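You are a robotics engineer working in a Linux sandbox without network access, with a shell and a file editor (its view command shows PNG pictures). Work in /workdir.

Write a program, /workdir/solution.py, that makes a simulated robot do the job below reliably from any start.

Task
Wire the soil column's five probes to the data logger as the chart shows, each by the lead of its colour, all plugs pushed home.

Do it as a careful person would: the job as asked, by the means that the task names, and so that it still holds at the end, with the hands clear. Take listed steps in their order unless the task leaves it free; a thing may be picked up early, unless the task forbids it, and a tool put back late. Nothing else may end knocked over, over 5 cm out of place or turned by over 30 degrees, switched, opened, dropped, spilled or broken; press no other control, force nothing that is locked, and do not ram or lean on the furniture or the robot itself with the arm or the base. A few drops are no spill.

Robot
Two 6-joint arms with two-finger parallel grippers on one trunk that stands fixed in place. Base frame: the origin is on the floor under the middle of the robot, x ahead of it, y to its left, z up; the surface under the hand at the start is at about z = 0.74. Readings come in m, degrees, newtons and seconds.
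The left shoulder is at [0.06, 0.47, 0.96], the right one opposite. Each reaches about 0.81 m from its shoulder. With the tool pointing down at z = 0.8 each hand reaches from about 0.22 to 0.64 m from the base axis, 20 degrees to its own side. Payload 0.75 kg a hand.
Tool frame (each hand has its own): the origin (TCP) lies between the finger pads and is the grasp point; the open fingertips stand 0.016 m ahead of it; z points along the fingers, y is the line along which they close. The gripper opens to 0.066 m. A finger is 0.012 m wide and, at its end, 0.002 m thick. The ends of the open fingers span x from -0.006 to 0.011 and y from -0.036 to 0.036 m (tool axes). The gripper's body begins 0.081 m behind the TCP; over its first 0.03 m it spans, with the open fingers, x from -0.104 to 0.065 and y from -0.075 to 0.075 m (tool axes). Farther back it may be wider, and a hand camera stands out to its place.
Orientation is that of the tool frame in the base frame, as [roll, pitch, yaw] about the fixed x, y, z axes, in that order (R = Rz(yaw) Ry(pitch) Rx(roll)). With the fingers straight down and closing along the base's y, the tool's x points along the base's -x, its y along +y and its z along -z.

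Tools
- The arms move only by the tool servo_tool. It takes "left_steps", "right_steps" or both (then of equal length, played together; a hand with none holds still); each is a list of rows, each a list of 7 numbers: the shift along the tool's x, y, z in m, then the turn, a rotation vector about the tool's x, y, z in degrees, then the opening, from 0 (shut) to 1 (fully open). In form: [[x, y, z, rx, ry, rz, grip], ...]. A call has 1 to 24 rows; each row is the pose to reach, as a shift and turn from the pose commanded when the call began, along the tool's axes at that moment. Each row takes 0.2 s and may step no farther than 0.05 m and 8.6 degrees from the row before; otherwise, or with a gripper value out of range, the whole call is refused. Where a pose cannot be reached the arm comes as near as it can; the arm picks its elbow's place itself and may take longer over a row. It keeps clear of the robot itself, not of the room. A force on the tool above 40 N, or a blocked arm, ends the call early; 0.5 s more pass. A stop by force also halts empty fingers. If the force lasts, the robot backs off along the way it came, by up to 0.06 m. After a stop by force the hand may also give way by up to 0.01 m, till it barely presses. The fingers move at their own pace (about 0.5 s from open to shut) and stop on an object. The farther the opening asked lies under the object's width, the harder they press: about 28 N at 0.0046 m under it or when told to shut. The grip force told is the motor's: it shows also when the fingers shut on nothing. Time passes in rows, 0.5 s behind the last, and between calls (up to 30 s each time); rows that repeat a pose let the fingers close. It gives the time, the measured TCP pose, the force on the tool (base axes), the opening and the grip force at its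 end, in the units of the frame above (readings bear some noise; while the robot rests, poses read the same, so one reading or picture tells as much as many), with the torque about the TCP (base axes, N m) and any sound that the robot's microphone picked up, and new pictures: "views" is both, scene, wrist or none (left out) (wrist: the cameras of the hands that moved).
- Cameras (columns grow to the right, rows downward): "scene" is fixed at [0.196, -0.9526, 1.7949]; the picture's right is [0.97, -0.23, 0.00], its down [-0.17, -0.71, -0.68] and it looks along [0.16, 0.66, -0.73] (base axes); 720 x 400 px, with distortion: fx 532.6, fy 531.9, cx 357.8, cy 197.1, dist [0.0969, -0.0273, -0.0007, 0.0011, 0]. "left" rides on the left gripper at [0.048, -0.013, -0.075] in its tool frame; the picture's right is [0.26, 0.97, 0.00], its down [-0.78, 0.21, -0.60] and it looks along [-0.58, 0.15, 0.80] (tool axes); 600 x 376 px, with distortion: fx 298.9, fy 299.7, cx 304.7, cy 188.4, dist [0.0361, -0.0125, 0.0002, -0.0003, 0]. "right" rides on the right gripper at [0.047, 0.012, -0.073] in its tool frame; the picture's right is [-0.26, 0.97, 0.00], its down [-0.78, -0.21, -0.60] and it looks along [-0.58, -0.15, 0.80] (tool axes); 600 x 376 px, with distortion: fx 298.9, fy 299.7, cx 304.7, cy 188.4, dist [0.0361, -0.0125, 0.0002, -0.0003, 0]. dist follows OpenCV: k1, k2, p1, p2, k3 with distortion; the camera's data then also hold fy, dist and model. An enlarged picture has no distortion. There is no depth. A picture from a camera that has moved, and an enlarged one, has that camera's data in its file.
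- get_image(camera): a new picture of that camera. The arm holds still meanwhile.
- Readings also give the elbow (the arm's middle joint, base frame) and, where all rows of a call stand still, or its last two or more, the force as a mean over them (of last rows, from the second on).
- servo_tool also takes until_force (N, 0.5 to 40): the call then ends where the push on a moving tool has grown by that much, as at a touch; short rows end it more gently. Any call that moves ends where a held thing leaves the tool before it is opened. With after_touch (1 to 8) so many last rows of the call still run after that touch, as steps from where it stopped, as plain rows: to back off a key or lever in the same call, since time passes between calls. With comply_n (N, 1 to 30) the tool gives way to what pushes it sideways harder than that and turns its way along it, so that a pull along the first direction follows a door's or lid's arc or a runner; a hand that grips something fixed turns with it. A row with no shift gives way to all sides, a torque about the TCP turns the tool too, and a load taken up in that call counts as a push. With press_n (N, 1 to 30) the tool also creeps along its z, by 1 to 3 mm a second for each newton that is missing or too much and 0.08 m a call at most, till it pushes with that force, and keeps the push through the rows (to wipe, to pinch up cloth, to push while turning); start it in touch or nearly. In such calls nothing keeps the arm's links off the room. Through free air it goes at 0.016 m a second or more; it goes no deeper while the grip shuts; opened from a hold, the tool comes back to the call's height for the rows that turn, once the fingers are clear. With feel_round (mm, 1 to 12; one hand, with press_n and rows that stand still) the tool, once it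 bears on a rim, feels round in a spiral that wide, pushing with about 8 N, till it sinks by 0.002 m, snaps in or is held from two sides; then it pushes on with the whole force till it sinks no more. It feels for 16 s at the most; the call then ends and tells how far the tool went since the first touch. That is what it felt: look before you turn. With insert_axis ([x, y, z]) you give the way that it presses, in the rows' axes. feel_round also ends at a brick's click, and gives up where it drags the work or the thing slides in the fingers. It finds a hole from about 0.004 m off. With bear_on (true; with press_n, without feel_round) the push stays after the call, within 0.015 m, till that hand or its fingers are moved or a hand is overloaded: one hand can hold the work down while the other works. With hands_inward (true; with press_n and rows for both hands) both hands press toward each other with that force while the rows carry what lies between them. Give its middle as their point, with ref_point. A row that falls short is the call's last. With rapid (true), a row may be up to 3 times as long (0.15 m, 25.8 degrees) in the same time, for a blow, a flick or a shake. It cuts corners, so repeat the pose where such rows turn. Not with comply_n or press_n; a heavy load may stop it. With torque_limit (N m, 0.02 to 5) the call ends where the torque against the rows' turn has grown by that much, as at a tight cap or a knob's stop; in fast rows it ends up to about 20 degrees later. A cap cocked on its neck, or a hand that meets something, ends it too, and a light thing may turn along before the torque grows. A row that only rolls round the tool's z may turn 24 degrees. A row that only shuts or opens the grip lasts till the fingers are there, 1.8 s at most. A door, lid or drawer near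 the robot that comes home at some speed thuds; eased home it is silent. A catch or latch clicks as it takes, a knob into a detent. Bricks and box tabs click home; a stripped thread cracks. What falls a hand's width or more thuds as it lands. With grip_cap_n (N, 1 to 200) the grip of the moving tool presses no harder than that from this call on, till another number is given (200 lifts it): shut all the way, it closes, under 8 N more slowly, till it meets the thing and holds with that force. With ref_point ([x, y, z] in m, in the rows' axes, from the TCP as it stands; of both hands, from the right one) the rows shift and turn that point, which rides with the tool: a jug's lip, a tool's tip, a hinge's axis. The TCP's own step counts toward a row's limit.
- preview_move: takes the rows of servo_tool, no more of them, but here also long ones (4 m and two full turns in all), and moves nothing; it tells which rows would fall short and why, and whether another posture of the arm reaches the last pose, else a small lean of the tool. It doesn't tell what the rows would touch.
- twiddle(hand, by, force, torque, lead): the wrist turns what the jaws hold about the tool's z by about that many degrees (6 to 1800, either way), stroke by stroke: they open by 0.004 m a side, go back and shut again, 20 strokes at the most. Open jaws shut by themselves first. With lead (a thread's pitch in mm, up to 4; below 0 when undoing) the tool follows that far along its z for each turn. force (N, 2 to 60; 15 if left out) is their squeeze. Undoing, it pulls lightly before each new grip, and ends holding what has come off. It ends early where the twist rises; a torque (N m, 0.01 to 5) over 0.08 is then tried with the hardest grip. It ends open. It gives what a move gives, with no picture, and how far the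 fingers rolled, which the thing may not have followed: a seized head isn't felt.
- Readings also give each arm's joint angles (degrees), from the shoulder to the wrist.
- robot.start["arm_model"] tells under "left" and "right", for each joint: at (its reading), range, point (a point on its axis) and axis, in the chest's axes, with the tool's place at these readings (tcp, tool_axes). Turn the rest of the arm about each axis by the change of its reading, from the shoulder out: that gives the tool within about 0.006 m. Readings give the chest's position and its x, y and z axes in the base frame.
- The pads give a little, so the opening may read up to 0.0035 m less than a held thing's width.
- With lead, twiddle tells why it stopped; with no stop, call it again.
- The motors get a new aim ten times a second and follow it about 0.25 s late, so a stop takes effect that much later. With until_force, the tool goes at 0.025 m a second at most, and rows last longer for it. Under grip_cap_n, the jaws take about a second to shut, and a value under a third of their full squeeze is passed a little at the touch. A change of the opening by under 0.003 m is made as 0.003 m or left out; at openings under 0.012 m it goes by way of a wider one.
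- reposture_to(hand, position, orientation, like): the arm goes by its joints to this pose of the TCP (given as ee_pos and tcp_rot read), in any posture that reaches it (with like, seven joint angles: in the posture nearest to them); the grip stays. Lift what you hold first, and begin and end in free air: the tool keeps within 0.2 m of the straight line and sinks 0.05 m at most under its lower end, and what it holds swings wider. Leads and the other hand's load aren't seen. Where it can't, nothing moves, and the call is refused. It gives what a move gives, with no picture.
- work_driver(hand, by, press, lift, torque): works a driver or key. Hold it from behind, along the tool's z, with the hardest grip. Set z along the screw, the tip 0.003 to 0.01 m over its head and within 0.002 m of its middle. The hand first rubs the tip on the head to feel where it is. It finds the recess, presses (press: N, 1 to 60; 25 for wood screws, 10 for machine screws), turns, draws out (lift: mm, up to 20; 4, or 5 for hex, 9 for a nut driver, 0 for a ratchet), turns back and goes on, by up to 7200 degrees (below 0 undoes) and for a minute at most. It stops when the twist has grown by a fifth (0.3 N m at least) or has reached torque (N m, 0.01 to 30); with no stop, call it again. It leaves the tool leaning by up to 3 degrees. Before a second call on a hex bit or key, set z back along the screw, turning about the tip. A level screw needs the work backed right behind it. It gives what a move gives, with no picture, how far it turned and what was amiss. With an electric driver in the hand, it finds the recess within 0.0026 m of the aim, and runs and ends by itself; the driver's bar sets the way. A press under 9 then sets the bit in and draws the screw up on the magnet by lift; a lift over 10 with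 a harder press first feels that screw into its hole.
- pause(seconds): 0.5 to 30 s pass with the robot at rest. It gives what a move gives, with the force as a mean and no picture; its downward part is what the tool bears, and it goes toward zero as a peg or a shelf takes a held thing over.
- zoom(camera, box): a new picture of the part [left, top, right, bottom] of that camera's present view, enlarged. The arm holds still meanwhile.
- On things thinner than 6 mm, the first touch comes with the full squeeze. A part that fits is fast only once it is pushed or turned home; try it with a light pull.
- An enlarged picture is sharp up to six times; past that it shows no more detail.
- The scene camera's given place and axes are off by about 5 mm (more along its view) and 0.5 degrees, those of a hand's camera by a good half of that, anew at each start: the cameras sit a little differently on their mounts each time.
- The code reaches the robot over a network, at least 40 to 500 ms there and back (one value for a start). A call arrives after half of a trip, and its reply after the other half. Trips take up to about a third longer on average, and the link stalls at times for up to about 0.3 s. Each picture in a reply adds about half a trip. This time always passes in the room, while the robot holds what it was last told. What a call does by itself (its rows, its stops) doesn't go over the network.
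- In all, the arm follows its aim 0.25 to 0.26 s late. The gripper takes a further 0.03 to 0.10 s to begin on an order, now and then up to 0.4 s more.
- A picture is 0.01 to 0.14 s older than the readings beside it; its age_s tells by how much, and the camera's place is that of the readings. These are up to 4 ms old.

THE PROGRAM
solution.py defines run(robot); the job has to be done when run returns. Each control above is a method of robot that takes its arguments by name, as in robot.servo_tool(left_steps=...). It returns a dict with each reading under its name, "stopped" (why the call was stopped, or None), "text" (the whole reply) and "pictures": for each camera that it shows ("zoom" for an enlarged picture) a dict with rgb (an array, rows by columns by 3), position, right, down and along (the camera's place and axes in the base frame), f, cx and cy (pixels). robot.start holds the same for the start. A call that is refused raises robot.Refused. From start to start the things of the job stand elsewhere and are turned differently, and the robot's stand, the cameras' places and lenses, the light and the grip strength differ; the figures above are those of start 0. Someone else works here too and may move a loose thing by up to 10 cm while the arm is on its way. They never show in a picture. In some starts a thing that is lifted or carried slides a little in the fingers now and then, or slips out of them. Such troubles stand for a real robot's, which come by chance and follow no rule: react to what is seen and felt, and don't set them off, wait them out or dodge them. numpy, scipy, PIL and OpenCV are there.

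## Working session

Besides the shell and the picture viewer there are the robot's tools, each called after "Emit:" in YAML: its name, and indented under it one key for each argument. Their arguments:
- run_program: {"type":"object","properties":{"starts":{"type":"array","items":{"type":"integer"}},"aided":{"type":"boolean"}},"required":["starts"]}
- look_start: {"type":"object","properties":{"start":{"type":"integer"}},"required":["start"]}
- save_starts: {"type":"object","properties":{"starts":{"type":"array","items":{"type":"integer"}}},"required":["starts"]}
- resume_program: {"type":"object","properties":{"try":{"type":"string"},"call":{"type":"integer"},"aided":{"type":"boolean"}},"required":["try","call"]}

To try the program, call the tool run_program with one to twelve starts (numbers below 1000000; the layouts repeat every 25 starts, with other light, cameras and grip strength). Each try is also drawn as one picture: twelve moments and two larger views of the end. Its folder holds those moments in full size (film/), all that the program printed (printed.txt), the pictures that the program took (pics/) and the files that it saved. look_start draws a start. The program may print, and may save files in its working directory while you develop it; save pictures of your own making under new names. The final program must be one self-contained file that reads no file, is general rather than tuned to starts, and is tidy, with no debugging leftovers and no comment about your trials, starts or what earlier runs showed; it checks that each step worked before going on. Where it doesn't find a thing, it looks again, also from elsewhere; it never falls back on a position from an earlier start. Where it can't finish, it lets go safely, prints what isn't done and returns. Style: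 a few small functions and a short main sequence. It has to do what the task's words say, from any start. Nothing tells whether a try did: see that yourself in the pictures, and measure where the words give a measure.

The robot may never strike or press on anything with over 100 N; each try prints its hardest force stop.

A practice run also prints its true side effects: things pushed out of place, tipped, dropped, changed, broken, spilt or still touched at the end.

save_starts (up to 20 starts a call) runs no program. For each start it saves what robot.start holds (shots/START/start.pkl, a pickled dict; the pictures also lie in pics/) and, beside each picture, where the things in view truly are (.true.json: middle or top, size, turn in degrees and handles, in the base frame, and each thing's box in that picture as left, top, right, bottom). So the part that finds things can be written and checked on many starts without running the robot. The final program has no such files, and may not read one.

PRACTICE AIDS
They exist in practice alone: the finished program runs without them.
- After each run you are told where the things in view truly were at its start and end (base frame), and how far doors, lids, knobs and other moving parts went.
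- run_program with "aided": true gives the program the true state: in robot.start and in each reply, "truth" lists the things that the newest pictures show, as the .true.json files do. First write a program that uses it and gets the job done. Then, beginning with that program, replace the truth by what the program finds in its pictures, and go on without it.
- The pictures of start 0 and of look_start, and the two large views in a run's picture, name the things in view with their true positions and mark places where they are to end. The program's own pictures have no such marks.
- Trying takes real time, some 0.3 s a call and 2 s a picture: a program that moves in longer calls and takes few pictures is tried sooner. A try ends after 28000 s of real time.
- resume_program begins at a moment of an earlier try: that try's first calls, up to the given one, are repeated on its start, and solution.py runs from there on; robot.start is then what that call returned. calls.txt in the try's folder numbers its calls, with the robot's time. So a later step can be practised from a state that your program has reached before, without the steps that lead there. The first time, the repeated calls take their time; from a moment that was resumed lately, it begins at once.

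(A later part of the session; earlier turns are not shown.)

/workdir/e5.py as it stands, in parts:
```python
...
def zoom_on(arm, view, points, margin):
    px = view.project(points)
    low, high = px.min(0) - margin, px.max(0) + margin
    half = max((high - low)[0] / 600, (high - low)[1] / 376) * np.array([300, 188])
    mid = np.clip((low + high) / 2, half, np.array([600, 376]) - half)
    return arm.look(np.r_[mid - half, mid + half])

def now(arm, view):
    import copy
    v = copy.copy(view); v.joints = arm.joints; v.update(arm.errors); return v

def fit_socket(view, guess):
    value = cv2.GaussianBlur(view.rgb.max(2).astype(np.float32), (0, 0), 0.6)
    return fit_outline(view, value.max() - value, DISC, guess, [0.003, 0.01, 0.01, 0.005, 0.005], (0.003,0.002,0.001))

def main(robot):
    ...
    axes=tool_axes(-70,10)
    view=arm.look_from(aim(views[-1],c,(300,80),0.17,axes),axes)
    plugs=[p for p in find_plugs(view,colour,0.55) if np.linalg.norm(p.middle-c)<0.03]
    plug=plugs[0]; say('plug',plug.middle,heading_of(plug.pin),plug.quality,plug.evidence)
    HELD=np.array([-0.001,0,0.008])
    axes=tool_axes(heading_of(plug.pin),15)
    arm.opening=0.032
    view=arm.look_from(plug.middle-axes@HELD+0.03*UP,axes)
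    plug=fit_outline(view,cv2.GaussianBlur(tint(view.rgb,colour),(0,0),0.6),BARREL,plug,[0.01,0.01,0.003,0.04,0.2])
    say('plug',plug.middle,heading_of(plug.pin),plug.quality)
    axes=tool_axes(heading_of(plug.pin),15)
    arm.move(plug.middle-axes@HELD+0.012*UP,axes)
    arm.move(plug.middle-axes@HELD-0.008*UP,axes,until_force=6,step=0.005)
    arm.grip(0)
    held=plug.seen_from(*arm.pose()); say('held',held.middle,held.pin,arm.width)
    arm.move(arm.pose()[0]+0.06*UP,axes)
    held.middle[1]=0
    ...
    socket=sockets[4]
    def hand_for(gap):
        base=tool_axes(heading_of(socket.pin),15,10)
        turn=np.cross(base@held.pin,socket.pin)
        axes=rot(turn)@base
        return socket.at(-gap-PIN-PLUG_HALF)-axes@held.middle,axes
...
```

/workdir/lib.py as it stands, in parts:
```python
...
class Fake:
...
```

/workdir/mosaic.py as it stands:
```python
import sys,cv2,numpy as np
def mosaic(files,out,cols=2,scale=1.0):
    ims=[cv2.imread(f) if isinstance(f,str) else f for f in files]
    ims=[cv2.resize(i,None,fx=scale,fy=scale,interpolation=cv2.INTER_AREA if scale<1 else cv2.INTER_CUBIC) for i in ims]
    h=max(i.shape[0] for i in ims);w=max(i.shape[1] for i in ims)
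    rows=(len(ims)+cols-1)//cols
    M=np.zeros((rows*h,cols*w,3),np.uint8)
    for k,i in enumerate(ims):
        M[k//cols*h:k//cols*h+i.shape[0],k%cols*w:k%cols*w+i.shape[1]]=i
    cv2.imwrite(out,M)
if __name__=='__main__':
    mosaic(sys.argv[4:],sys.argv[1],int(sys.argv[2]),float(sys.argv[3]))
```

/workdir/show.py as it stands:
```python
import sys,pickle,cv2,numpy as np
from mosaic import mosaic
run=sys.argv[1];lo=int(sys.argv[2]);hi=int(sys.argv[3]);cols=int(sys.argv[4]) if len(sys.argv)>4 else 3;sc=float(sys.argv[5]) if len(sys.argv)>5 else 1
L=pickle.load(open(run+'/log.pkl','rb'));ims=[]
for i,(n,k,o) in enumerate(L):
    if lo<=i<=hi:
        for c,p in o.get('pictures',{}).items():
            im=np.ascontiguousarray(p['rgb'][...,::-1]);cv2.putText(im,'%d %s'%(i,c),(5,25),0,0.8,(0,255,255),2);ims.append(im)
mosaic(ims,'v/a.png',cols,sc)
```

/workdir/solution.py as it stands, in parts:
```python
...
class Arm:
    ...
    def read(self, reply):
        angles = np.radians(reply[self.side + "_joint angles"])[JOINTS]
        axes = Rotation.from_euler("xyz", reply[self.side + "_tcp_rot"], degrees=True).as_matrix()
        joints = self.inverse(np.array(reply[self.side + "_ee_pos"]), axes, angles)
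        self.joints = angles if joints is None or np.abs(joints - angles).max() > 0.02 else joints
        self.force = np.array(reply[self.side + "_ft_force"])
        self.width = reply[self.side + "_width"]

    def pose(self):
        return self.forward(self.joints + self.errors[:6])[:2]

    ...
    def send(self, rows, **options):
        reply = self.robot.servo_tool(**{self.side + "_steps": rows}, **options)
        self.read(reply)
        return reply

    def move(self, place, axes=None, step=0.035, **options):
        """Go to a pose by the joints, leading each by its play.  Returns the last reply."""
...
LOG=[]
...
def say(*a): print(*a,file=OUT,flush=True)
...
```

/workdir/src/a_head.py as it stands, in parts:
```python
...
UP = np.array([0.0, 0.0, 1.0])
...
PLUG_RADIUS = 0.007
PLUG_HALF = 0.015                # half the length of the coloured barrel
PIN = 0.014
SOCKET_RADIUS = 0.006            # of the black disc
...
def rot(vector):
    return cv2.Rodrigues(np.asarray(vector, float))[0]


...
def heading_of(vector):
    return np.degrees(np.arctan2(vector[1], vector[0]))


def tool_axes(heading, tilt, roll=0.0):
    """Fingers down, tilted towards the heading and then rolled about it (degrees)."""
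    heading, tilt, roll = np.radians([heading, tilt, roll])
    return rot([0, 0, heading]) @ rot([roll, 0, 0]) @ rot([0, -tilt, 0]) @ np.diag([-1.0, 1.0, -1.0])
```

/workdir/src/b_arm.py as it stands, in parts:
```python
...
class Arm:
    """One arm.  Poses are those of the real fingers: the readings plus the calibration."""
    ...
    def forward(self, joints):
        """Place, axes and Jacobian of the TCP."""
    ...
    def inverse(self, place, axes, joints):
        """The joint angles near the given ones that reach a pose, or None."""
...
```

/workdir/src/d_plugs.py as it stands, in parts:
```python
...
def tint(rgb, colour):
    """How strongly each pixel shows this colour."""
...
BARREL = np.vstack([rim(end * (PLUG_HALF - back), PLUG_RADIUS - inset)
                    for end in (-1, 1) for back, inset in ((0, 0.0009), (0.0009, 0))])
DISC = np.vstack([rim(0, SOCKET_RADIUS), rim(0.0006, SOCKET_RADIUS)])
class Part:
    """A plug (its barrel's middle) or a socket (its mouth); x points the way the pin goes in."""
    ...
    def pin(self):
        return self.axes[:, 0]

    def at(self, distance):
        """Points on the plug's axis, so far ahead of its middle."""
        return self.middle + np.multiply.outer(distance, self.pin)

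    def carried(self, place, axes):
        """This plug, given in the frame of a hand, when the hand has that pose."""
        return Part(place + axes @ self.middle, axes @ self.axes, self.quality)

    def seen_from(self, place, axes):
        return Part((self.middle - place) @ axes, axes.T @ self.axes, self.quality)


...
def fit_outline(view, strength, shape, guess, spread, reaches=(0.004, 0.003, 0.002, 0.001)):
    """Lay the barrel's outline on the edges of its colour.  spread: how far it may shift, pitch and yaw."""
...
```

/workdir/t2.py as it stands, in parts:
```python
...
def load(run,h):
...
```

View /workdir/v/a.png

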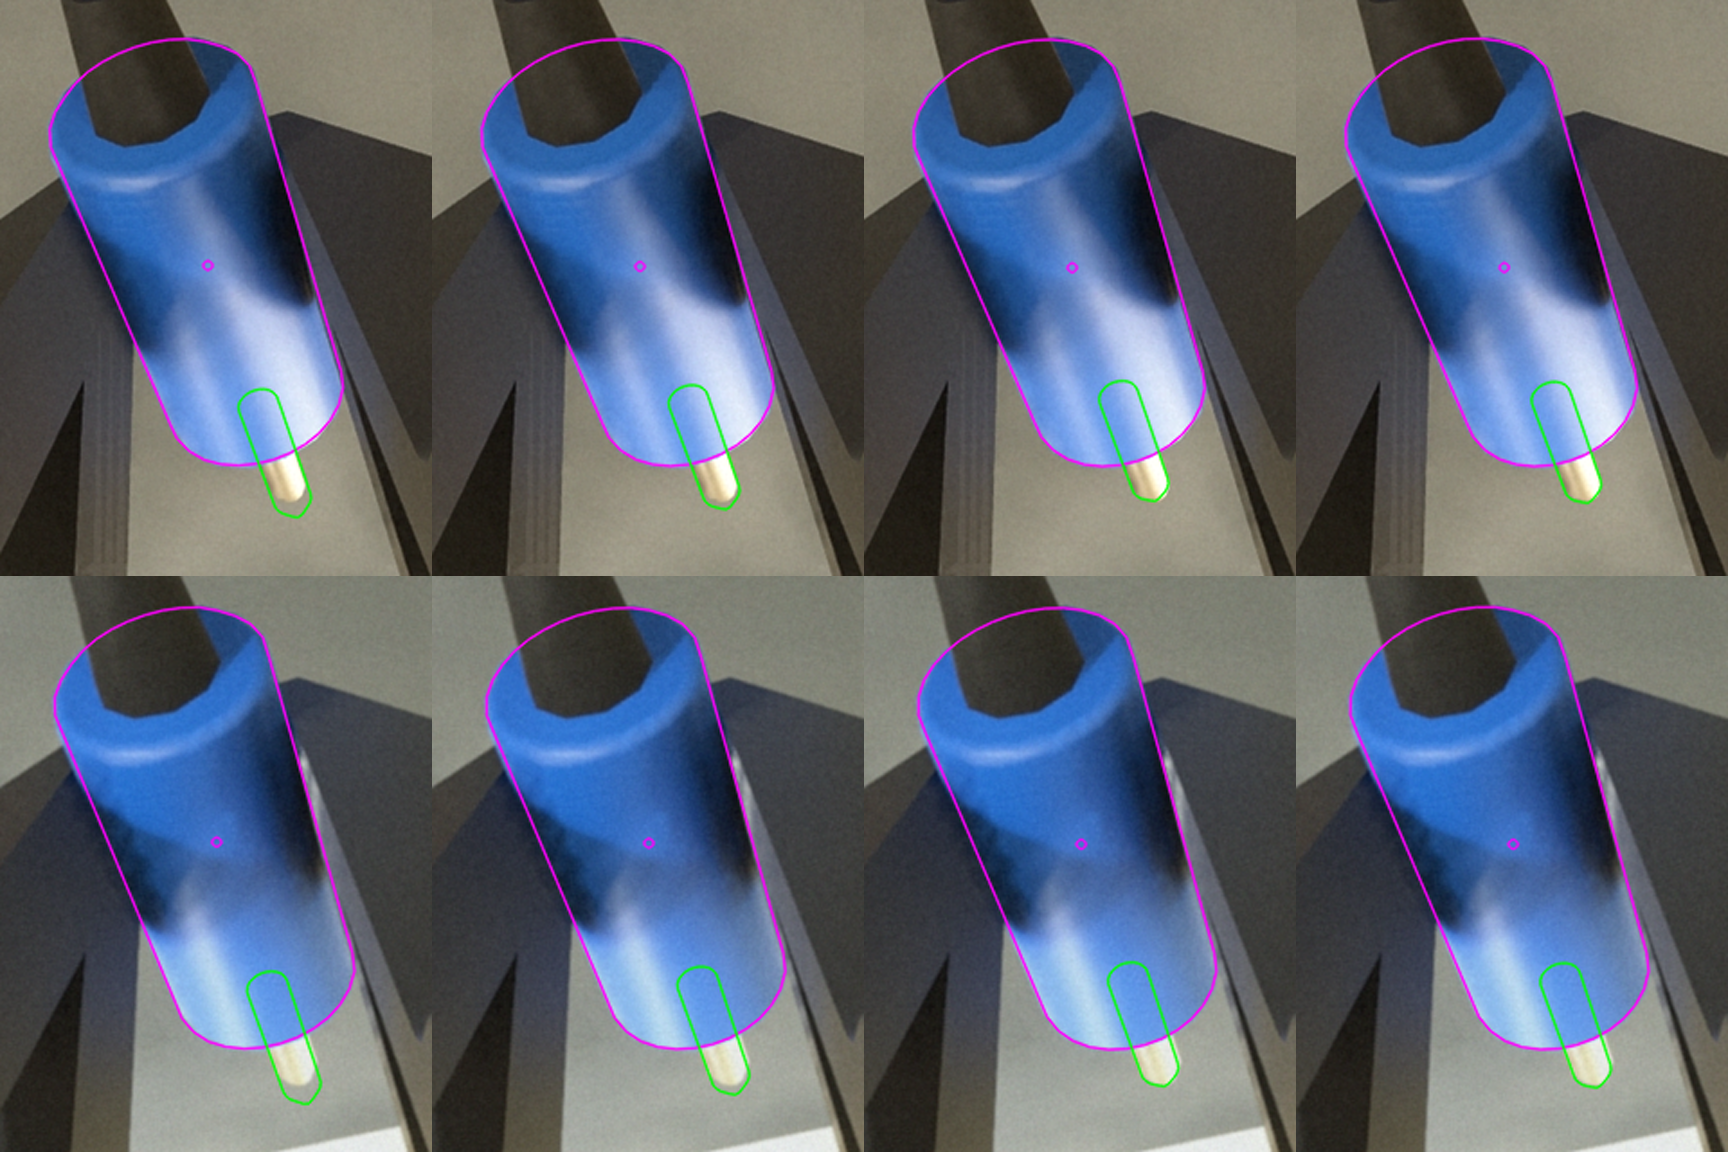

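```bash
cd /workdir; sed -i 's/^PLUG_HALF = 0.015 /PLUG_HALF = 0.0155/; s/^PIN = 0.014/PIN = 0.0135/' src/a_head.py; sed -i 's/((0, 0.0009), (0.0009, 0))/((0, 0.0007), (0.0007, 0))/' src/d_plugs.py
python3 - <<'EOF'
s=open('e5.py').read()
a=s.index("    def hand_for(gap):")
s=s[:a].replace("[0.01,0.01,0.003,0.04,0.2]","[0.01,0.01,0.003,0.01,0.2]")+'''    def hand_for(gap,off=(0,0)):
        base=tool_axes(heading_of(socket.pin),15,10)
        turn=np.cross(base@held.pin,socket.pin)
        axes=rot(turn)@base
        return socket.at(-gap-PIN-PLUG_HALF)-axes@held.middle+np.r_[0,off]/1000,axes
    def tip(): return ((held.carried(*arm.pose()).at(PIN+PLUG_HALF)-socket.middle)*1000).round(1)
    def zoom(): return zoom_on(arm,now(arm,view),np.vstack([held.carried(*arm.pose()).at(np.array([-0.015])),socket.middle]),25)
    def push(d):
        axis=socket.pin@arm.pose()[1]
        o=arm.send([[*(axis*d),0,0,0,0]]*1)
        say('   push',len(LOG)-1,d,tip(),arm.force,arm.width,[l for l in o['text'].split('\\n') if not l.startswith(('left_','right','chest','t:','truth'))])
    p,R=hand_for(0.07)
    arm.move(p+0.02*UP,R)
    for off in ((0,0),(0,1.5),(1.5,0),(0,-1.5),(0,2.5)):
        for gap in (0.04,0.02):
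            arm.move(*hand_for(gap))
            v=zoom()
            s=fit_socket(v,socket)
            h=fit_outline(v,cv2.GaussianBlur(tint(v.rgb,colour),(0,0),1),BARREL,held.carried(*arm.pose()),[0.003,0.002,0.003,0.1,0.03]).seen_from(*arm.pose())
            say('gap',gap,'socket',s.middle,s.quality,'held',h.middle,h.pin,h.quality)
            if s.quality>0.5: socket=Part(s.middle,socket.axes)
            if h.quality>0.5 and gap==0.04: held=h
        for gap in (0.01,0.006,0.003,0.001):
            arm.move(*hand_for(gap,off))
        say('OFFSET',off,tip());zoom()
        n=12 if off==(0,0) else 6
        for k in range(n): push(0.002)
        zoom()
        for k in range(n//2+5): push(-0.004)
        if arm.width<0.005: break
        arm.play=-arm.play
        arm.move(*hand_for(0.05))
'''
open('e6.py','w').write(s)
EOF
cat src/*.py e6.py > solution.py
```

```text
(no output)
```

Emit:
run_program:
  starts: [0,12]
  aided: true

```text
start 0: the program ran to its end; ended at 163 s after 151 calls; force stops 0; side effects: sc blue lead b is still touched; picture: runs/009_start0/film.png
truly, at the start (base frame, m): red lead middle [0.492, -0.068, 0.743]; red plug middle [0.525, 0.294, 0.747], turned 180.0 degrees; red plug middle [0.458, -0.431, 0.747], turned -4.0 degrees; yellow lead middle [0.505, 0.019, 0.744]; yellow plug middle [0.519, 0.382, 0.747], turned -4.0 degrees; yellow plug middle [0.494, -0.345, 0.747], turned 178.0 degrees; green lead middle [0.262, -0.02, 0.743]; green plug middle [0.272, 0.345, 0.747], turned 178.0 degrees; green plug middle [0.253, -0.385, 0.747], turned 173.0 degrees; blue lead middle [0.374, 0.036, 0.743]; blue plug middle [0.368, 0.401, 0.747], turned 164.0 degrees; blue plug middle [0.38, -0.329, 0.747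], turned -180.0 degrees; white lead middle [0.304, 0.015, 0.743]; white plug middle [0.312, 0.38, 0.747], turned 4.0 degrees; white plug middle [0.295, -0.35, 0.747], turned 178.0 degrees
truly, at the end (base frame, m): red lead middle [0.492, -0.068, 0.743]; red plug middle [0.525, 0.294, 0.747], turned 180.0 degrees; red plug middle [0.458, -0.431, 0.747], turned -4.0 degrees; yellow lead middle [0.505, 0.019, 0.744]; yellow plug middle [0.519, 0.382, 0.747], turned -4.0 degrees; yellow plug middle [0.494, -0.345, 0.747], turned 178.0 degrees; green lead middle [0.262, -0.02, 0.743]; green plug middle [0.272, 0.345, 0.747], turned 178.0 degrees; green plug middle [0.253, -0.385, 0.747], turned 173.0 degrees; blue lead middle [0.366, -0.04, 0.753]; blue plug middle [0.366, 0.321, 0.747], turned -2.0 degrees; blue plug middle [0.464, -0.327, 0.81], turned -104.0 degrees; white lead middle [0.304, 0.015, 0.743]; white plug middle [0.312, 0.38, 0.747], turned 4.0 degrees; white plug middle [0.295, -0.35, 0.747], turned 178.0 degrees

start 12: the program ran to its end; ended at 195 s after 151 calls; force stops 9, the hardest at 54 N; side effects: sc blue lead b is still touched; picture: runs/009_start12/film.png
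truly, at the start (base frame, m): red lead middle [0.46, -0.105, 0.743]; red plug middle [0.436, 0.259, 0.747], turned 176.0 degrees; red plug middle [0.478, -0.47, 0.747], turned 4.0 degrees; yellow lead middle [0.521, 0.059, 0.743]; yellow plug middle [0.524, 0.42, 0.747], turned 3.0 degrees; yellow plug middle [0.419, -0.274, 0.747], turned 137.0 degrees; green lead middle [0.374, 0.108, 0.743]; green plug middle [0.422, 0.47, 0.747], turned 172.0 degrees; green plug middle [0.327, -0.254, 0.747], turned 167.0 degrees; blue lead middle [0.556, -0.114, 0.743]; blue plug middle [0.548, 0.248, 0.747], turned 99.0 degrees; blue plug middle [0.553, -0.476, 0.747], turned 178.0 degrees; white lead middle [0.432, -0.054, 0.744]; white plug middle [0.479, 0.301, 0.747], turned -178.0 degrees; white plug middle [0.364, -0.41, 0.747], turned 170.0 degrees
truly, at the end (base frame, m): red lead middle [0.46, -0.105, 0.743]; red plug middle [0.436, 0.259, 0.747], turned 168.0 degrees; red plug middle [0.477, -0.47, 0.747], turned 8.0 degrees; yellow lead middle [0.518, 0.06, 0.743]; yellow plug middle [0.524, 0.42, 0.747], turned 4.0 degrees; yellow plug middle [0.413, -0.273, 0.747], turned 141.0 degrees; green lead middle [0.374, 0.108, 0.743]; green plug middle [0.422, 0.47, 0.747], turned 172.0 degrees; green plug middle [0.327, -0.254, 0.747], turned 167.0 degrees; blue lead middle [0.515, -0.077, 0.751]; blue plug middle [0.546, 0.252, 0.747], turned 2.0 degrees; blue plug middle [0.515, -0.33, 0.793], turned -93.0 degrees; white lead middle [0.432, -0.054, 0.744]; white plug middle [0.479, 0.301, 0.747], turned -179.0 degrees; white plug middle [0.364, -0.41, 0.747], turned 170.0 degrees
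```

```bash
cd /workdir; sed -n '20,75p' runs/009_start0/out.txt | cut -c1-210; echo; sed -n '24,60p' runs/009_start12/out.txt | cut -c1-260; python3 show.py runs/009_start0 20 110 4 0.75
```

```text
   13 r to [ 0.3816 -0.3237  0.7467] err [ 1.6 -0.5 12. ] [-0.4 -0.4  0.1] F [-3.7 -1.7  2.6] w 0.0322 t 31.3 
held [ 0.001  -0.0026  0.0121] [-0.9627  0.005   0.2704] 0.0126
   15 r to [ 0.3842 -0.3245  0.8191] err [-0.5 -0.3  0.2] [-0.5  0.3  0.1] F [-0.3 -0.9 -4.8] w 0.0126 t 33.9 
held [ 0.0001 -0.0005  0.0118] [-0.9721  0.0079  0.2345] 0.734375
   17 r to [ 0.4407 -0.3294  0.8274] err [-0.4  1.5  0.9] [0.3 0.5 0. ] F [ 7.2  2.6 -2.8] w 0.0126 t 38.7 
   18 r to [ 0.4707 -0.3292  0.8074] err [0.3 0.2 1.7] [ 0.4 -0.3 -0.2] F [-6.6 -2.3  1.9] w 0.0126 t 39.9 
gap 0.04 socket [ 0.5418 -0.3269  0.7967] 1.0 held [-0.0003 -0.      0.0119] [-0.9678 -0.0034  0.2518] 0.734375
   20 r to [ 0.4895 -0.3294  0.808 ] err [-0.8 -0.2 -0.6] [0.  0.1 0.3] F [-7.9 -1.2  1.1] w 0.0126 t 41.4 
gap 0.02 socket [ 0.5417 -0.3266  0.7967] 1.0 held [-0.0009  0.0005  0.0115] [-0.9674  0.0003  0.2532] 0.75
   22 r to [ 0.4994 -0.3289  0.808 ] err [ 0.2 -0.1  1.2] [ 0.1 -0.2  0.2] F [-7.7 -1.5  1. ] w 0.0126 t 42.8 
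   23 r to [ 0.5034 -0.3289  0.808 ] err [ 0.5 -0.4  0.1] [-0.2  0.1 -0. ] F [-7.9 -2.2  0.6] w 0.0126 t 43.8 
   24 r to [ 0.5064 -0.3288  0.808 ] err [ 0.2 -0.1 -0.6] [-0.3  0.1 -0.1] F [-8.1 -2.6  2.2] w 0.0126 t 44.8 
   25 r to [ 0.5084 -0.3288  0.808 ] err [-0.1 -0.3 -0.5] [0.2 0.3 0.1] F [-7.2 -1.2  1.1] w 0.0126 t 45.8 
OFFSET (0, 0) [-1.1 -0.3 -0.6]
   push 27 0.002 [ 1.7 -0.1  0.2] [-8.6 -2.1  0.7] 0.0126 []
   push 28 0.002 [3.1 0.5 0.1] [-9.2 -2.2  0.7] 0.0126 []
   push 29 0.002 [ 5.5 -0.2 -1.5] [-10.3  -3.4   0.9] 0.0126 []
   push 30 0.002 [ 6.1 -0.1 -1.6] [-11.1  -1.5   2.1] 0.0126 []
   push 31 0.002 [ 7.1 -0.3 -1.6] [-14.5  -3.2   2.4] 0.0126 []
   push 32 0.002 [ 9.7 -0.2 -1.5] [-12.   -4.    2.6] 0.0126 []
   push 33 0.002 [10.7 -0.1 -1.7] [-14.8  -3.9   3. ] 0.0126 []
   push 34 0.002 [11.4  0.1 -2.7] [-18.6  -4.    4.1] 0.0126 []
   push 35 0.002 [11.8  0.3 -3.3] [-20.6  -4.7   6.2] 0.0126 []
   push 36 0.002 [11.8  0.4 -3.5] [-23.4  -5.9   5.9] 0.0126 []
   push 37 0.002 [12.1  0.6 -4.5] [-26.9  -5.8   9.4] 0.0126 []
   push 38 0.002 [13.6  0.6 -5.5] [-27.5  -7.    9.4] 0.0129 []
   push 40 -0.004 [13.9  0.6 -5.6] [-15.1  -3.6   9.6] 0.0126 []
   push 41 -0.004 [14.3  0.6 -5.8] [-4.2 -0.5  9.7] 0.0126 []
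   push 42 -0.004 [14.2  0.5 -5.3] [5.6 0.9 5. ] 0.0126 []
   push 43 -0.004 [14.   0.4 -4.8] [11.8  3.8  1.1] 0.0126 []
   push 44 -0.004 [13.6  0.3 -4.2] [19.4  5.1 -1.3] 0.0126 []
   push 45 -0.004 [  1.8  -0.9 -10.4] [ 7.6  0.5 -2.7] 0.0126 []
   push 46 -0.004 [ -5.5  -2.2 -15.3] [ 7.5  1.2 -4.6] 0.0126 []
   push 47 -0.004 [ -8.3  -2.7 -14.8] [ 8.5  1.3 -4.5] 0.0126 []
   push 48 -0.004 [-12.3  -2.1 -15. ] [ 7.5  2.4 -4.3] 0.0126 []
   push 49 -0.004 [-17.1  -2.9 -14.4] [ 8.1  2.3 -4.1] 0.0126 []
   push 50 -0.004 [-20.8  -3.2 -14.4] [ 7.7  2.8 -4.4] 0.0126 []
   51 r to [ 0.4594 -0.3292  0.808 ] err [1.8 1.6 1.6] [ 0.1 -0.1  0.1] F [ 8.1  1.7 -3.8] w 0.0126 t 70.8 
   52 r to [ 0.4694 -0.3291  0.808 ] err [-1.7  0.8  2.9] [-0.  -0.5  0.2] F [-7.4 -2.3  1.3] w 0.0126 t 71.9 
gap 0.04 socket [ 0.5417 -0.3267  0.7964] 1.0 held [ 0.0011 -0.0005  0.0103] [-0.9906  0.0022  0.1369] 0.71875
   54 r to [ 0.4925 -0.3284  0.8067] err [-0.5  0.3 -0.5] [-0.1 -0.1  0.1] F [-6.6 -0.8  1.9] w 0.0126 t 73.6 
gap 0.02 socket [ 0.5422 -0.3269  0.7966] 1.0 held [ 0.0007 -0.0001  0.0096] [-0.9875  0.0011  0.1579] 0.734375
   56 r to [ 0.5029 -0.3285  0.8084] err [ 0.2 -0.5 -0.3] [ 0.1  0.1 -0.2] F [-8.  -1.2  0.6] w 0.0126 t 75.0 
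   57 r to [ 0.5069 -0.3285  0.8084] err [ 0.3 -1.5  0.2] [-0.2 -0.1 -0.2] F [-7.8 -1.4  0.9] w 0.0126 t 76.0 
   58 r to [ 0.5099 -0.3285  0.8084] err [-0.1 -0.9 -0.3] [-0.2  0.1 -0.1] F [-8.5 -1.6  0.5] w 0.0126 t 77.0 
   59 r to [ 0.5119 -0.3284  0.8084] err [-0.3 -0.5 -0.7] [-0.1  0.2 -0.1] F [-8.7 -1.2  1.1] w 0.0126 t 78.0 
OFFSET (0, 1.5) [-1.4 -0.5  0.7]
   push 61 0.002 [1.2 0.2 0.8] [-7.8 -1.9 -0.3] 0.0126 []
   push 62 0.002 [2.9 0.5 0. ] [-8.8 -2.5  0.5] 0.0126 []
   push 63 0.002 [ 3.4  0.2 -0.9] [-9.7 -2.8  1.1] 0.0126 []
   push 64 0.002 [ 5.4 -0.2 -1.8] [-10.6  -2.2   0.7] 0.0126 []
   push 65 0.002 [ 6.5 -0.3 -1.8] [-13.3  -2.6   1.7] 0.0126 []
   push 66 0.002 [ 7.4 -0.4 -2. ] [-15.1  -4.    2.9] 0.0126 []
   push 68 -0.004 [ 7.6 -0.4 -2. ] [-2.5 -0.6  3.8] 0.0126 []
   push 69 -0.004 [ 8.3 -0.2 -3.7] [10.3  3.9  3.2] 0.0126 []
   push 70 -0.004 [ 1.2 -0.8 -8.1] [ 6.6  2.1 -1.4] 0.0126 []

   17 r to [ 0.4814 -0.3316  0.8246] err [-0.  -0.8  3.6] [-0.4 -0.1  0.1] F [ 7.6  2.2 -3.1] w 0.0125 t 42.2 
   18 r to [ 0.5114 -0.3317  0.8046] err [2.2 1.3 7.9] [ 0.4 -0.9  0.2] F [-7.6 -2.6  2. ] w 0.0125 t 43.6 
gap 0.04 socket [ 0.5829 -0.3292  0.7897] 1.0 held [0.0008 0.0007 0.0152] [-0.9667  0.0101  0.2557] 0.765625
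   20 r to [ 0.5307 -0.3323  0.8043] err [-1.9  0.3 -0.5] [ 0.   0.2 -0.2] F [-8.4 -1.5  1. ] w 0.0125 t 45.5 
gap 0.02 socket [ 0.5835 -0.3296  0.7895] 1.0 held [0.001  0.0002 0.0149] [-0.9659  0.0094  0.2589] 0.765625
   22 r to [ 0.5413 -0.3327  0.8041] err [-0.2  0.1 -0.9] [-0.1  0.1  0.1] F [-9.  -1.5  0.6] w 0.0125 t 47.4 
   23 r to [ 0.5453 -0.3327  0.8041] err [-0.1  0.  -0.7] [-0.   0.4 -0. ] F [-9.  -2.2  0.9] w 0.0125 t 48.6 
   24 r to [ 0.5483 -0.3328  0.8041] err [ 0.8  0.1 -0.3] [ 0.1 -0.1  0.1] F [-7.9 -1.8  1.9] w 0.0125 t 49.8 
   25 r to [ 0.5503 -0.3328  0.8041] err [ 0.  -0.7 -0.9] [-0.1  0.3  0.2] F [-8.3 -2.4  2.1] w 0.0125 t 50.9 
OFFSET (0, 0) [-1.1 -0.7 -1. ]
   push 27 0.002 [ 1.  -0.1 -0.7] [-9.  -2.   0.7] 0.0125 []
   push 28 0.002 [ 2.6  0.1 -0.6] [-10.2  -1.6   1.8] 0.0125 []
   push 29 0.002 [ 4.3  0.7 -0.7] [-11.2  -2.4   2.1] 0.0125 []
   push 30 0.002 [ 5.1  0.8 -0.9] [-12.6  -0.8   3.5] 0.0125 []
   push 31 0.002 [ 6.   0.6 -0.7] [-14.9  -2.2   3.8] 0.0125 []
   push 32 0.002 [ 8.5  0.6 -0.7] [-13.5  -1.7   3.8] 0.0125 []
   push 33 0.002 [ 9.7  0.9 -1.3] [-16.8  -3.8   5.2] 0.0125 []
   push 34 0.002 [ 9.8  0.9 -2.1] [-20.9  -3.6   6.9] 0.0125 []
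   push 35 0.002 [ 9.9  0.9 -2.6] [-23.1  -4.    8.1] 0.0125 []
   push 36 0.002 [10.1  1.2 -3.3] [-26.9  -5.5   8.7] 0.0125 []
   push 37 0.002 [10.5  1.2 -4. ] [-30.9  -5.3  10.3] 0.0125 []
   push 38 0.002 [11.5  1.3 -4.8] [-31.3  -5.6  11.3] 0.0125 []
   push 40 -0.004 [11.9  1.4 -5. ] [-17.   -3.3  12.5] 0.0125 []
   push 41 -0.004 [12.4  1.3 -5.1] [-7.1 -1.1 13. ] 0.0125 []
   push 42 -0.004 [12.2  1.2 -4.7] [1.4 0.9 9.6] 0.0125 []
   push 43 -0.004 [12.2  1.4 -4.1] [11.   3.5  3.9] 0.0125 []
   push 44 -0.004 [11.9  1.3 -3.4] [20.6  4.8 -0.3] 0.0125 []
   push 45 -0.004 [ 2.3  0.3 -7.7] [ 4.9  2.2 -2.1] 0.0127 []
   push 46 -0.004 [ -5.8  -1.5 -14.7] [ 8.1  2.1 -2.5] 0.0125 []
   push 47 -0.004 [-10.8  -2.8 -18.4] [10.   2.  -4.2] 0.0125 []
   push 48 -0.004 [-14.3  -3.1 -18.8] [10.7  2.3 -4.1] 0.0125 []
   push 49 -0.004 [-19.   -3.6 -18.4] [ 9.   2.2 -3.3] 0.0125 []
   push 50 -0.004 [-22.5  -3.2 -18.8] [ 9.7  1.9 -3.7] 0.0125 []
   51 r to [ 0.5013 -0.3326  0.8041] err [0.7 1.3 1.4] [ 0.2 -0.3 -0.3] F [ 8.6  1.3 -3.8] w 0.0125 t 80.7 
   52 r to [ 0.5113 -0.3326  0.8041] err [-0.2  0.7  6. ] [-0.  -0.5  0.2] F [-8.4 -1.5  1.7] w 0.0125 t 81.9 
gap 0.04 socket [ 0.5832 -0.3296  0.7893] 1.0 held [0.0026 0.0002 0.0129] [-0.9838  0.02    0.1782] 0.765625
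   54 r to [ 0.5345 -0.3318  0.8023] err [-0.5 -0.  -0.6] [ 0.  -0.1  0. ] F [-7.3 -2.2  1.6] w 0.0125 t 83.9 
```

View /workdir/v/a.png

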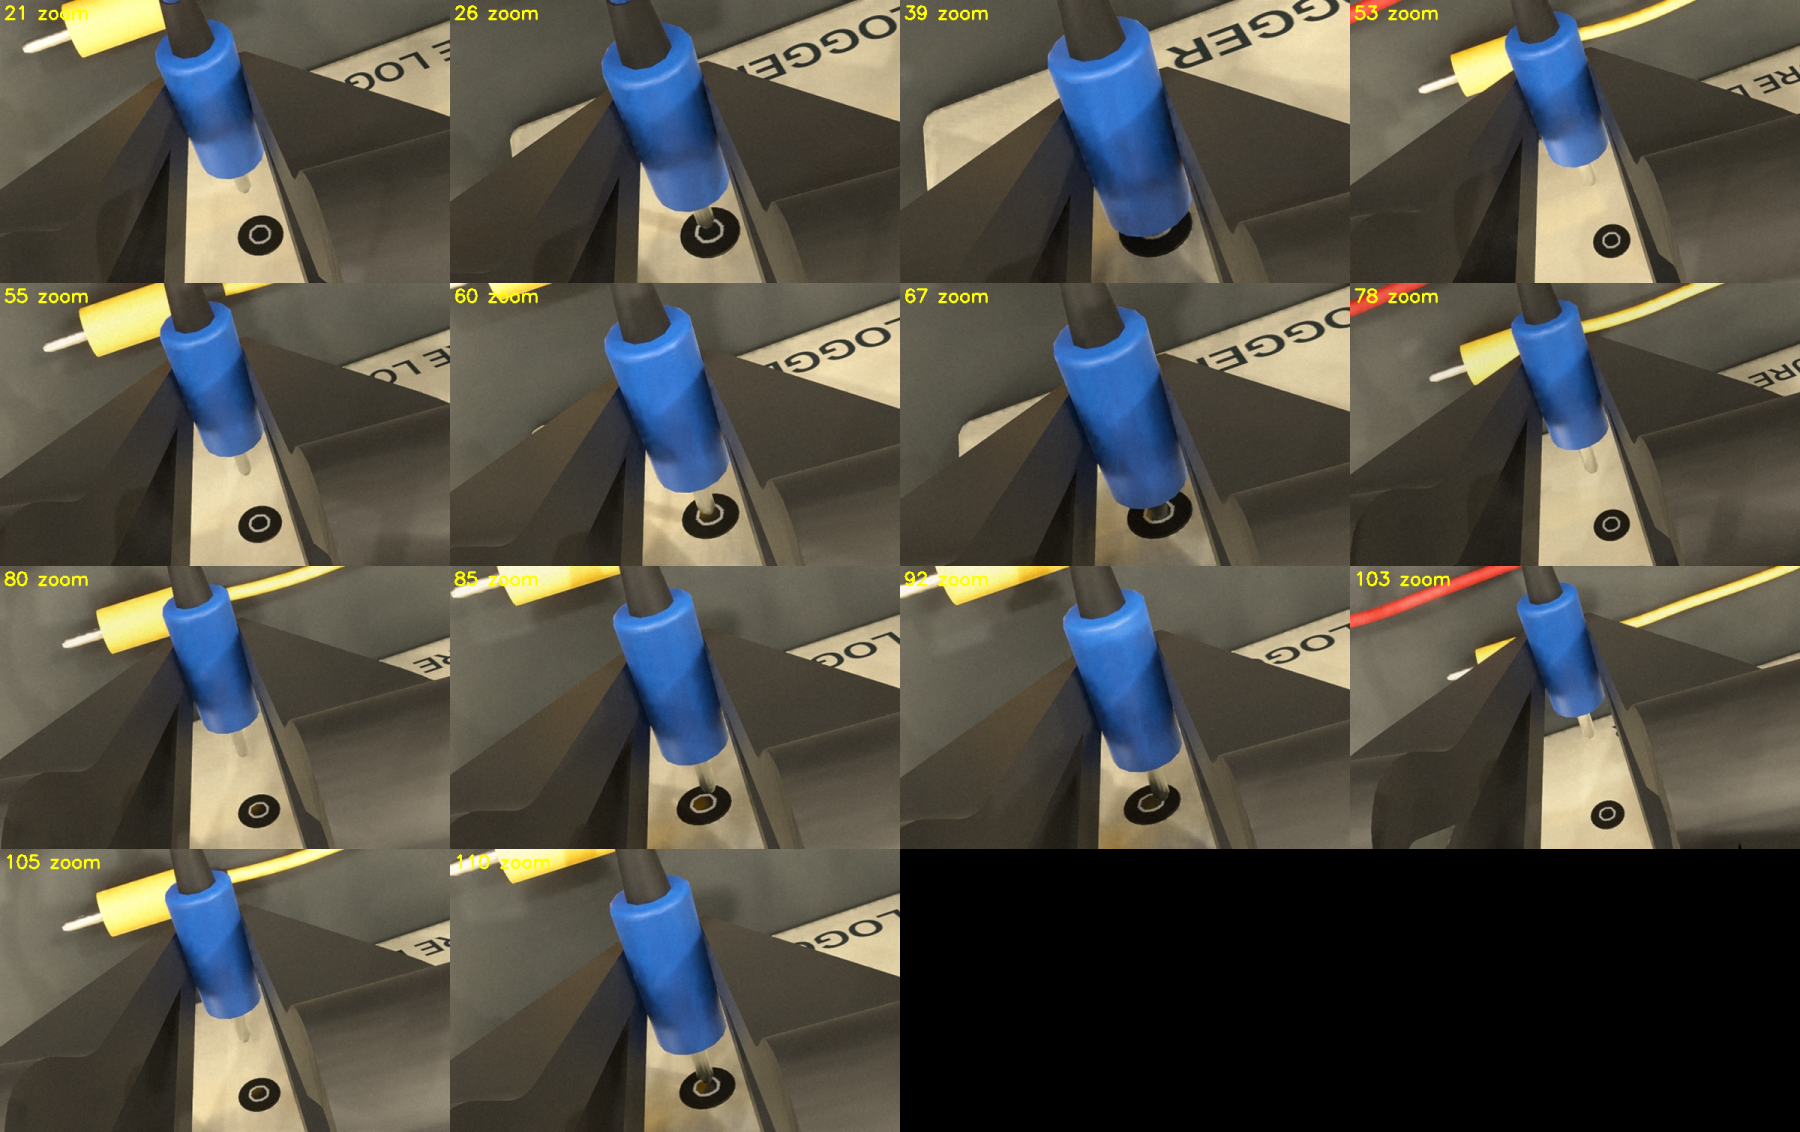

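```bash
cd /workdir; for s in 0 12; do grep -A6 OFFSET runs/009_start$s/out.txt | grep -v '^--' | awk '/OFFSET/{print;n=0;next}{n++; if(n==3||n==6)print}' | cut -c1-150; done; grep -n stopped runs/009_start12/out.txt | cut -c1-420 | head -5; cat > t13.py <<'EOF'
from lib import *
for run in ('runs/009_start0','runs/009_start12'):
    L=pickle.load(open(run+'/log.pkl','rb'));a=Arm(Fake(L[0][2]),'right')
    X=[];Y=[]
    cp=None
    for i,(n,k,o) in enumerate(L):
        if n!='servo_tool':continue
        a.read(o)
        if cp is None or o['stopped']:
            cp,cR,_=a.forward(a.joints);seg=[];X.append(seg)
        else:
            r=np.array(k['right_steps'][-1]);cp=cp+cR@r[:3];cR=cR@rot(np.radians(r[3:6]))
        qc=a.inverse(cp,cR,a.joints);J=a.forward(a.joints)[2]
        tau=-J.T@np.r_[a.force,o['right_torque']]
        seg.append((i,qc-a.joints,tau))
    for seg in X:
        if len(seg)<20:continue
        seg=[s for s in seg if s[0]>17]
        D=np.array([s[1] for s in seg]);T=np.array([s[2] for s in seg])
        print(run,seg[0][0],seg[-1][0])
        for j in range(6):
            A=np.c_[D[:,j],np.ones(len(D))];c=np.linalg.lstsq(A,T[:,j],rcond=None)[0]
            print(j,'K %.1f  off(deg) %.2f res %.3f  sd %.2f'%(c[0],np.degrees(c[1]/c[0]),(A@c-T[:,j]).std(),T[:,j].std()),'pct',np.percentile(T[:,j],[10,25,50,75,90]).round(2))
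EOF
python3 t13.py
```

```text
OFFSET (0, 0) [-1.1 -0.3 -0.6]
   push 29 0.002 [ 5.5 -0.2 -1.5] [-10.3  -3.4   0.9] 0.0126 []
   push 32 0.002 [ 9.7 -0.2 -1.5] [-12.   -4.    2.6] 0.0126 []
OFFSET (0, 1.5) [-1.4 -0.5  0.7]
   push 63 0.002 [ 3.4  0.2 -0.9] [-9.7 -2.8  1.1] 0.0126 []
   push 66 0.002 [ 7.4 -0.4 -2. ] [-15.1  -4.    2.9] 0.0126 []
OFFSET (1.5, 0) [-0.4  1.9 -1. ]
   push 88 0.002 [ 2.9  2.3 -1. ] [-15.   -2.5   3.3] 0.0126 []
   push 91 0.002 [ 3.   2.1 -1.4] [-32.4  -6.5   9.3] 0.0126 []
OFFSET (0, -1.5) [ 0.5 -0.2 -1.5]
   push 113 0.002 [ 3.3  1.1 -2. ] [-18.3  -4.3   4.8] 0.0126 []
   push 116 0.002 [ 3.4  1.2 -2. ] [-33.6  -8.1  11.7] 0.0126 []
OFFSET (0, 2.5) [-0.3  0.2  2.6]
   push 138 0.002 [1.8 1.4 7.7] [-18.2  -3.3  -2. ] 0.0126 []
   push 141 0.002 [2.4 2.  6.9] [-31.6  -7.2   4.4] 0.0126 []
OFFSET (0, 0) [-1.1 -0.7 -1. ]
   push 29 0.002 [ 4.3  0.7 -0.7] [-11.2  -2.4   2.1] 0.0125 []
   push 32 0.002 [ 8.5  0.6 -0.7] [-13.5  -1.7   3.8] 0.0125 []
OFFSET (0, 1.5) [1.6 0.4 2.8]
   push 63 0.002 [2.  1.1 0.5] [-23.6  -4.6   4.5] 0.0125 []
   push 66 0.002 [ 3.8  2.3 -5.4] [-28.   -4.3   1.3] 0.0127 []
OFFSET (1.5, 0) [-8.3  1.8 -0.5]
   push 88 0.002 [-7.   2.2  2.3] [-22.5  -3.1   1.3] 0.0125 ['stops so far: 1, the hardest at 40 N']
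   push 91 0.002 [-6.7  2.   1.9] [6.4 1.1 6.3] 0.0125 ['stops so far: 2, the hardest at 40 N', 'stopped in row 1 (right hand): the force on the tool 
OFFSET (0, -1.5) [-16.3  -0.7  -1.3]
   push 113 0.002 [-16.4  -0.3   0. ] [-26.6  -3.7   1.4] 0.0125 ['stops so far: 5, the hardest at 42 N']
   push 116 0.002 [-17.1  -0.6   0.4] [-9.6 -1.1  0.2] 0.0125 ['stops so far: 6, the hardest at 42 N']
OFFSET (0, 2.5) [-16.3  -0.6   0.1]
   push 138 0.002 [-16.6  -0.1   0.1] [-26.7  -4.    1.3] 0.0125 ['stops so far: 8, the hardest at 54 N']
   push 141 0.002 [-16.8  -0.    0.4] [-8.7 -1.1  2.3] 0.0125 ['stops so far: 9, the hardest at 54 N']
96:   push 91 0.002 [-6.7  2.   1.9] [6.4 1.1 6.3] 0.0125 ['stops so far: 2, the hardest at 40 N', 'stopped in row 1 (right hand): the force on the tool passed its limit at 40 N (the readings are from after the stop); the commanded pose is now the measured one']
119:   push 115 0.002 [-17.1  -0.5   0.4] [-4.  -1.6  1. ] 0.0125 ['stops so far: 6, the hardest at 42 N', 'stopped in row 1 (right hand): the force on the tool passed its limit at 40 N (the readings are from after the stop); the commanded pose is now the measured one']
143:   push 140 0.002 [-16.7  -0.    0.4] [8.5 1.9 6.2] 0.0125 ['stops so far: 9, the hardest at 54 N', 'stopped in row 1 (right hand): the force on the tool passed its limit at 40 N (the readings are from after the stop); the commanded pose is now the measured one']
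runs/009_start0 18 151
0 K 113.4  off(deg) -0.21 res 0.335  sd 0.44 pct [-0.67 -0.47 -0.18  0.18  0.37]
1 K -7.8  off(deg) 1.21 res 1.557  sd 1.56 pct [-1.12 -0.81 -0.4   0.1   1.71]
2 K 292.5  off(deg) -0.57 res 1.063  sd 3.69 pct [-6.44 -3.7  -2.65  2.27  2.72]
3 K -1.1  off(deg) -0.64 res 0.132  sd 0.13 pct [-0.15 -0.06  0.02  0.11  0.19]
4 K 72.3  off(deg) -0.31 res 2.020  sd 2.12 pct [-3.62 -1.96 -1.38  1.28  1.65]
5 K 12.1  off(deg) -0.24 res 0.096  sd 0.15 pct [-0.17 -0.06 -0.03  0.01  0.03]
runs/009_start12 18 83
0 K 160.4  off(deg) -0.07 res 0.302  sd 0.61 pct [-1.17 -0.92 -0.41  0.05  0.35]
1 K -3.8  off(deg) 0.73 res 1.497  sd 1.50 pct [-1.06 -0.74 -0.33  0.02  0.91]
2 K 306.5  off(deg) -0.47 res 1.033  sd 3.89 pct [-7.16 -4.14 -2.81  2.19  2.76]
3 K 7.3  off(deg) -0.70 res 0.102  sd 0.11 pct [-0.17 -0.07  0.    0.07  0.1 ]
4 K 113.2  off(deg) 0.23 res 2.082  sd 2.32 pct [-4.58 -2.89 -1.57  1.27  1.68]
5 K 11.7  off(deg) 0.54 res 0.073  sd 0.09 pct [-0.06 -0.03 -0.    0.03  0.06]
```

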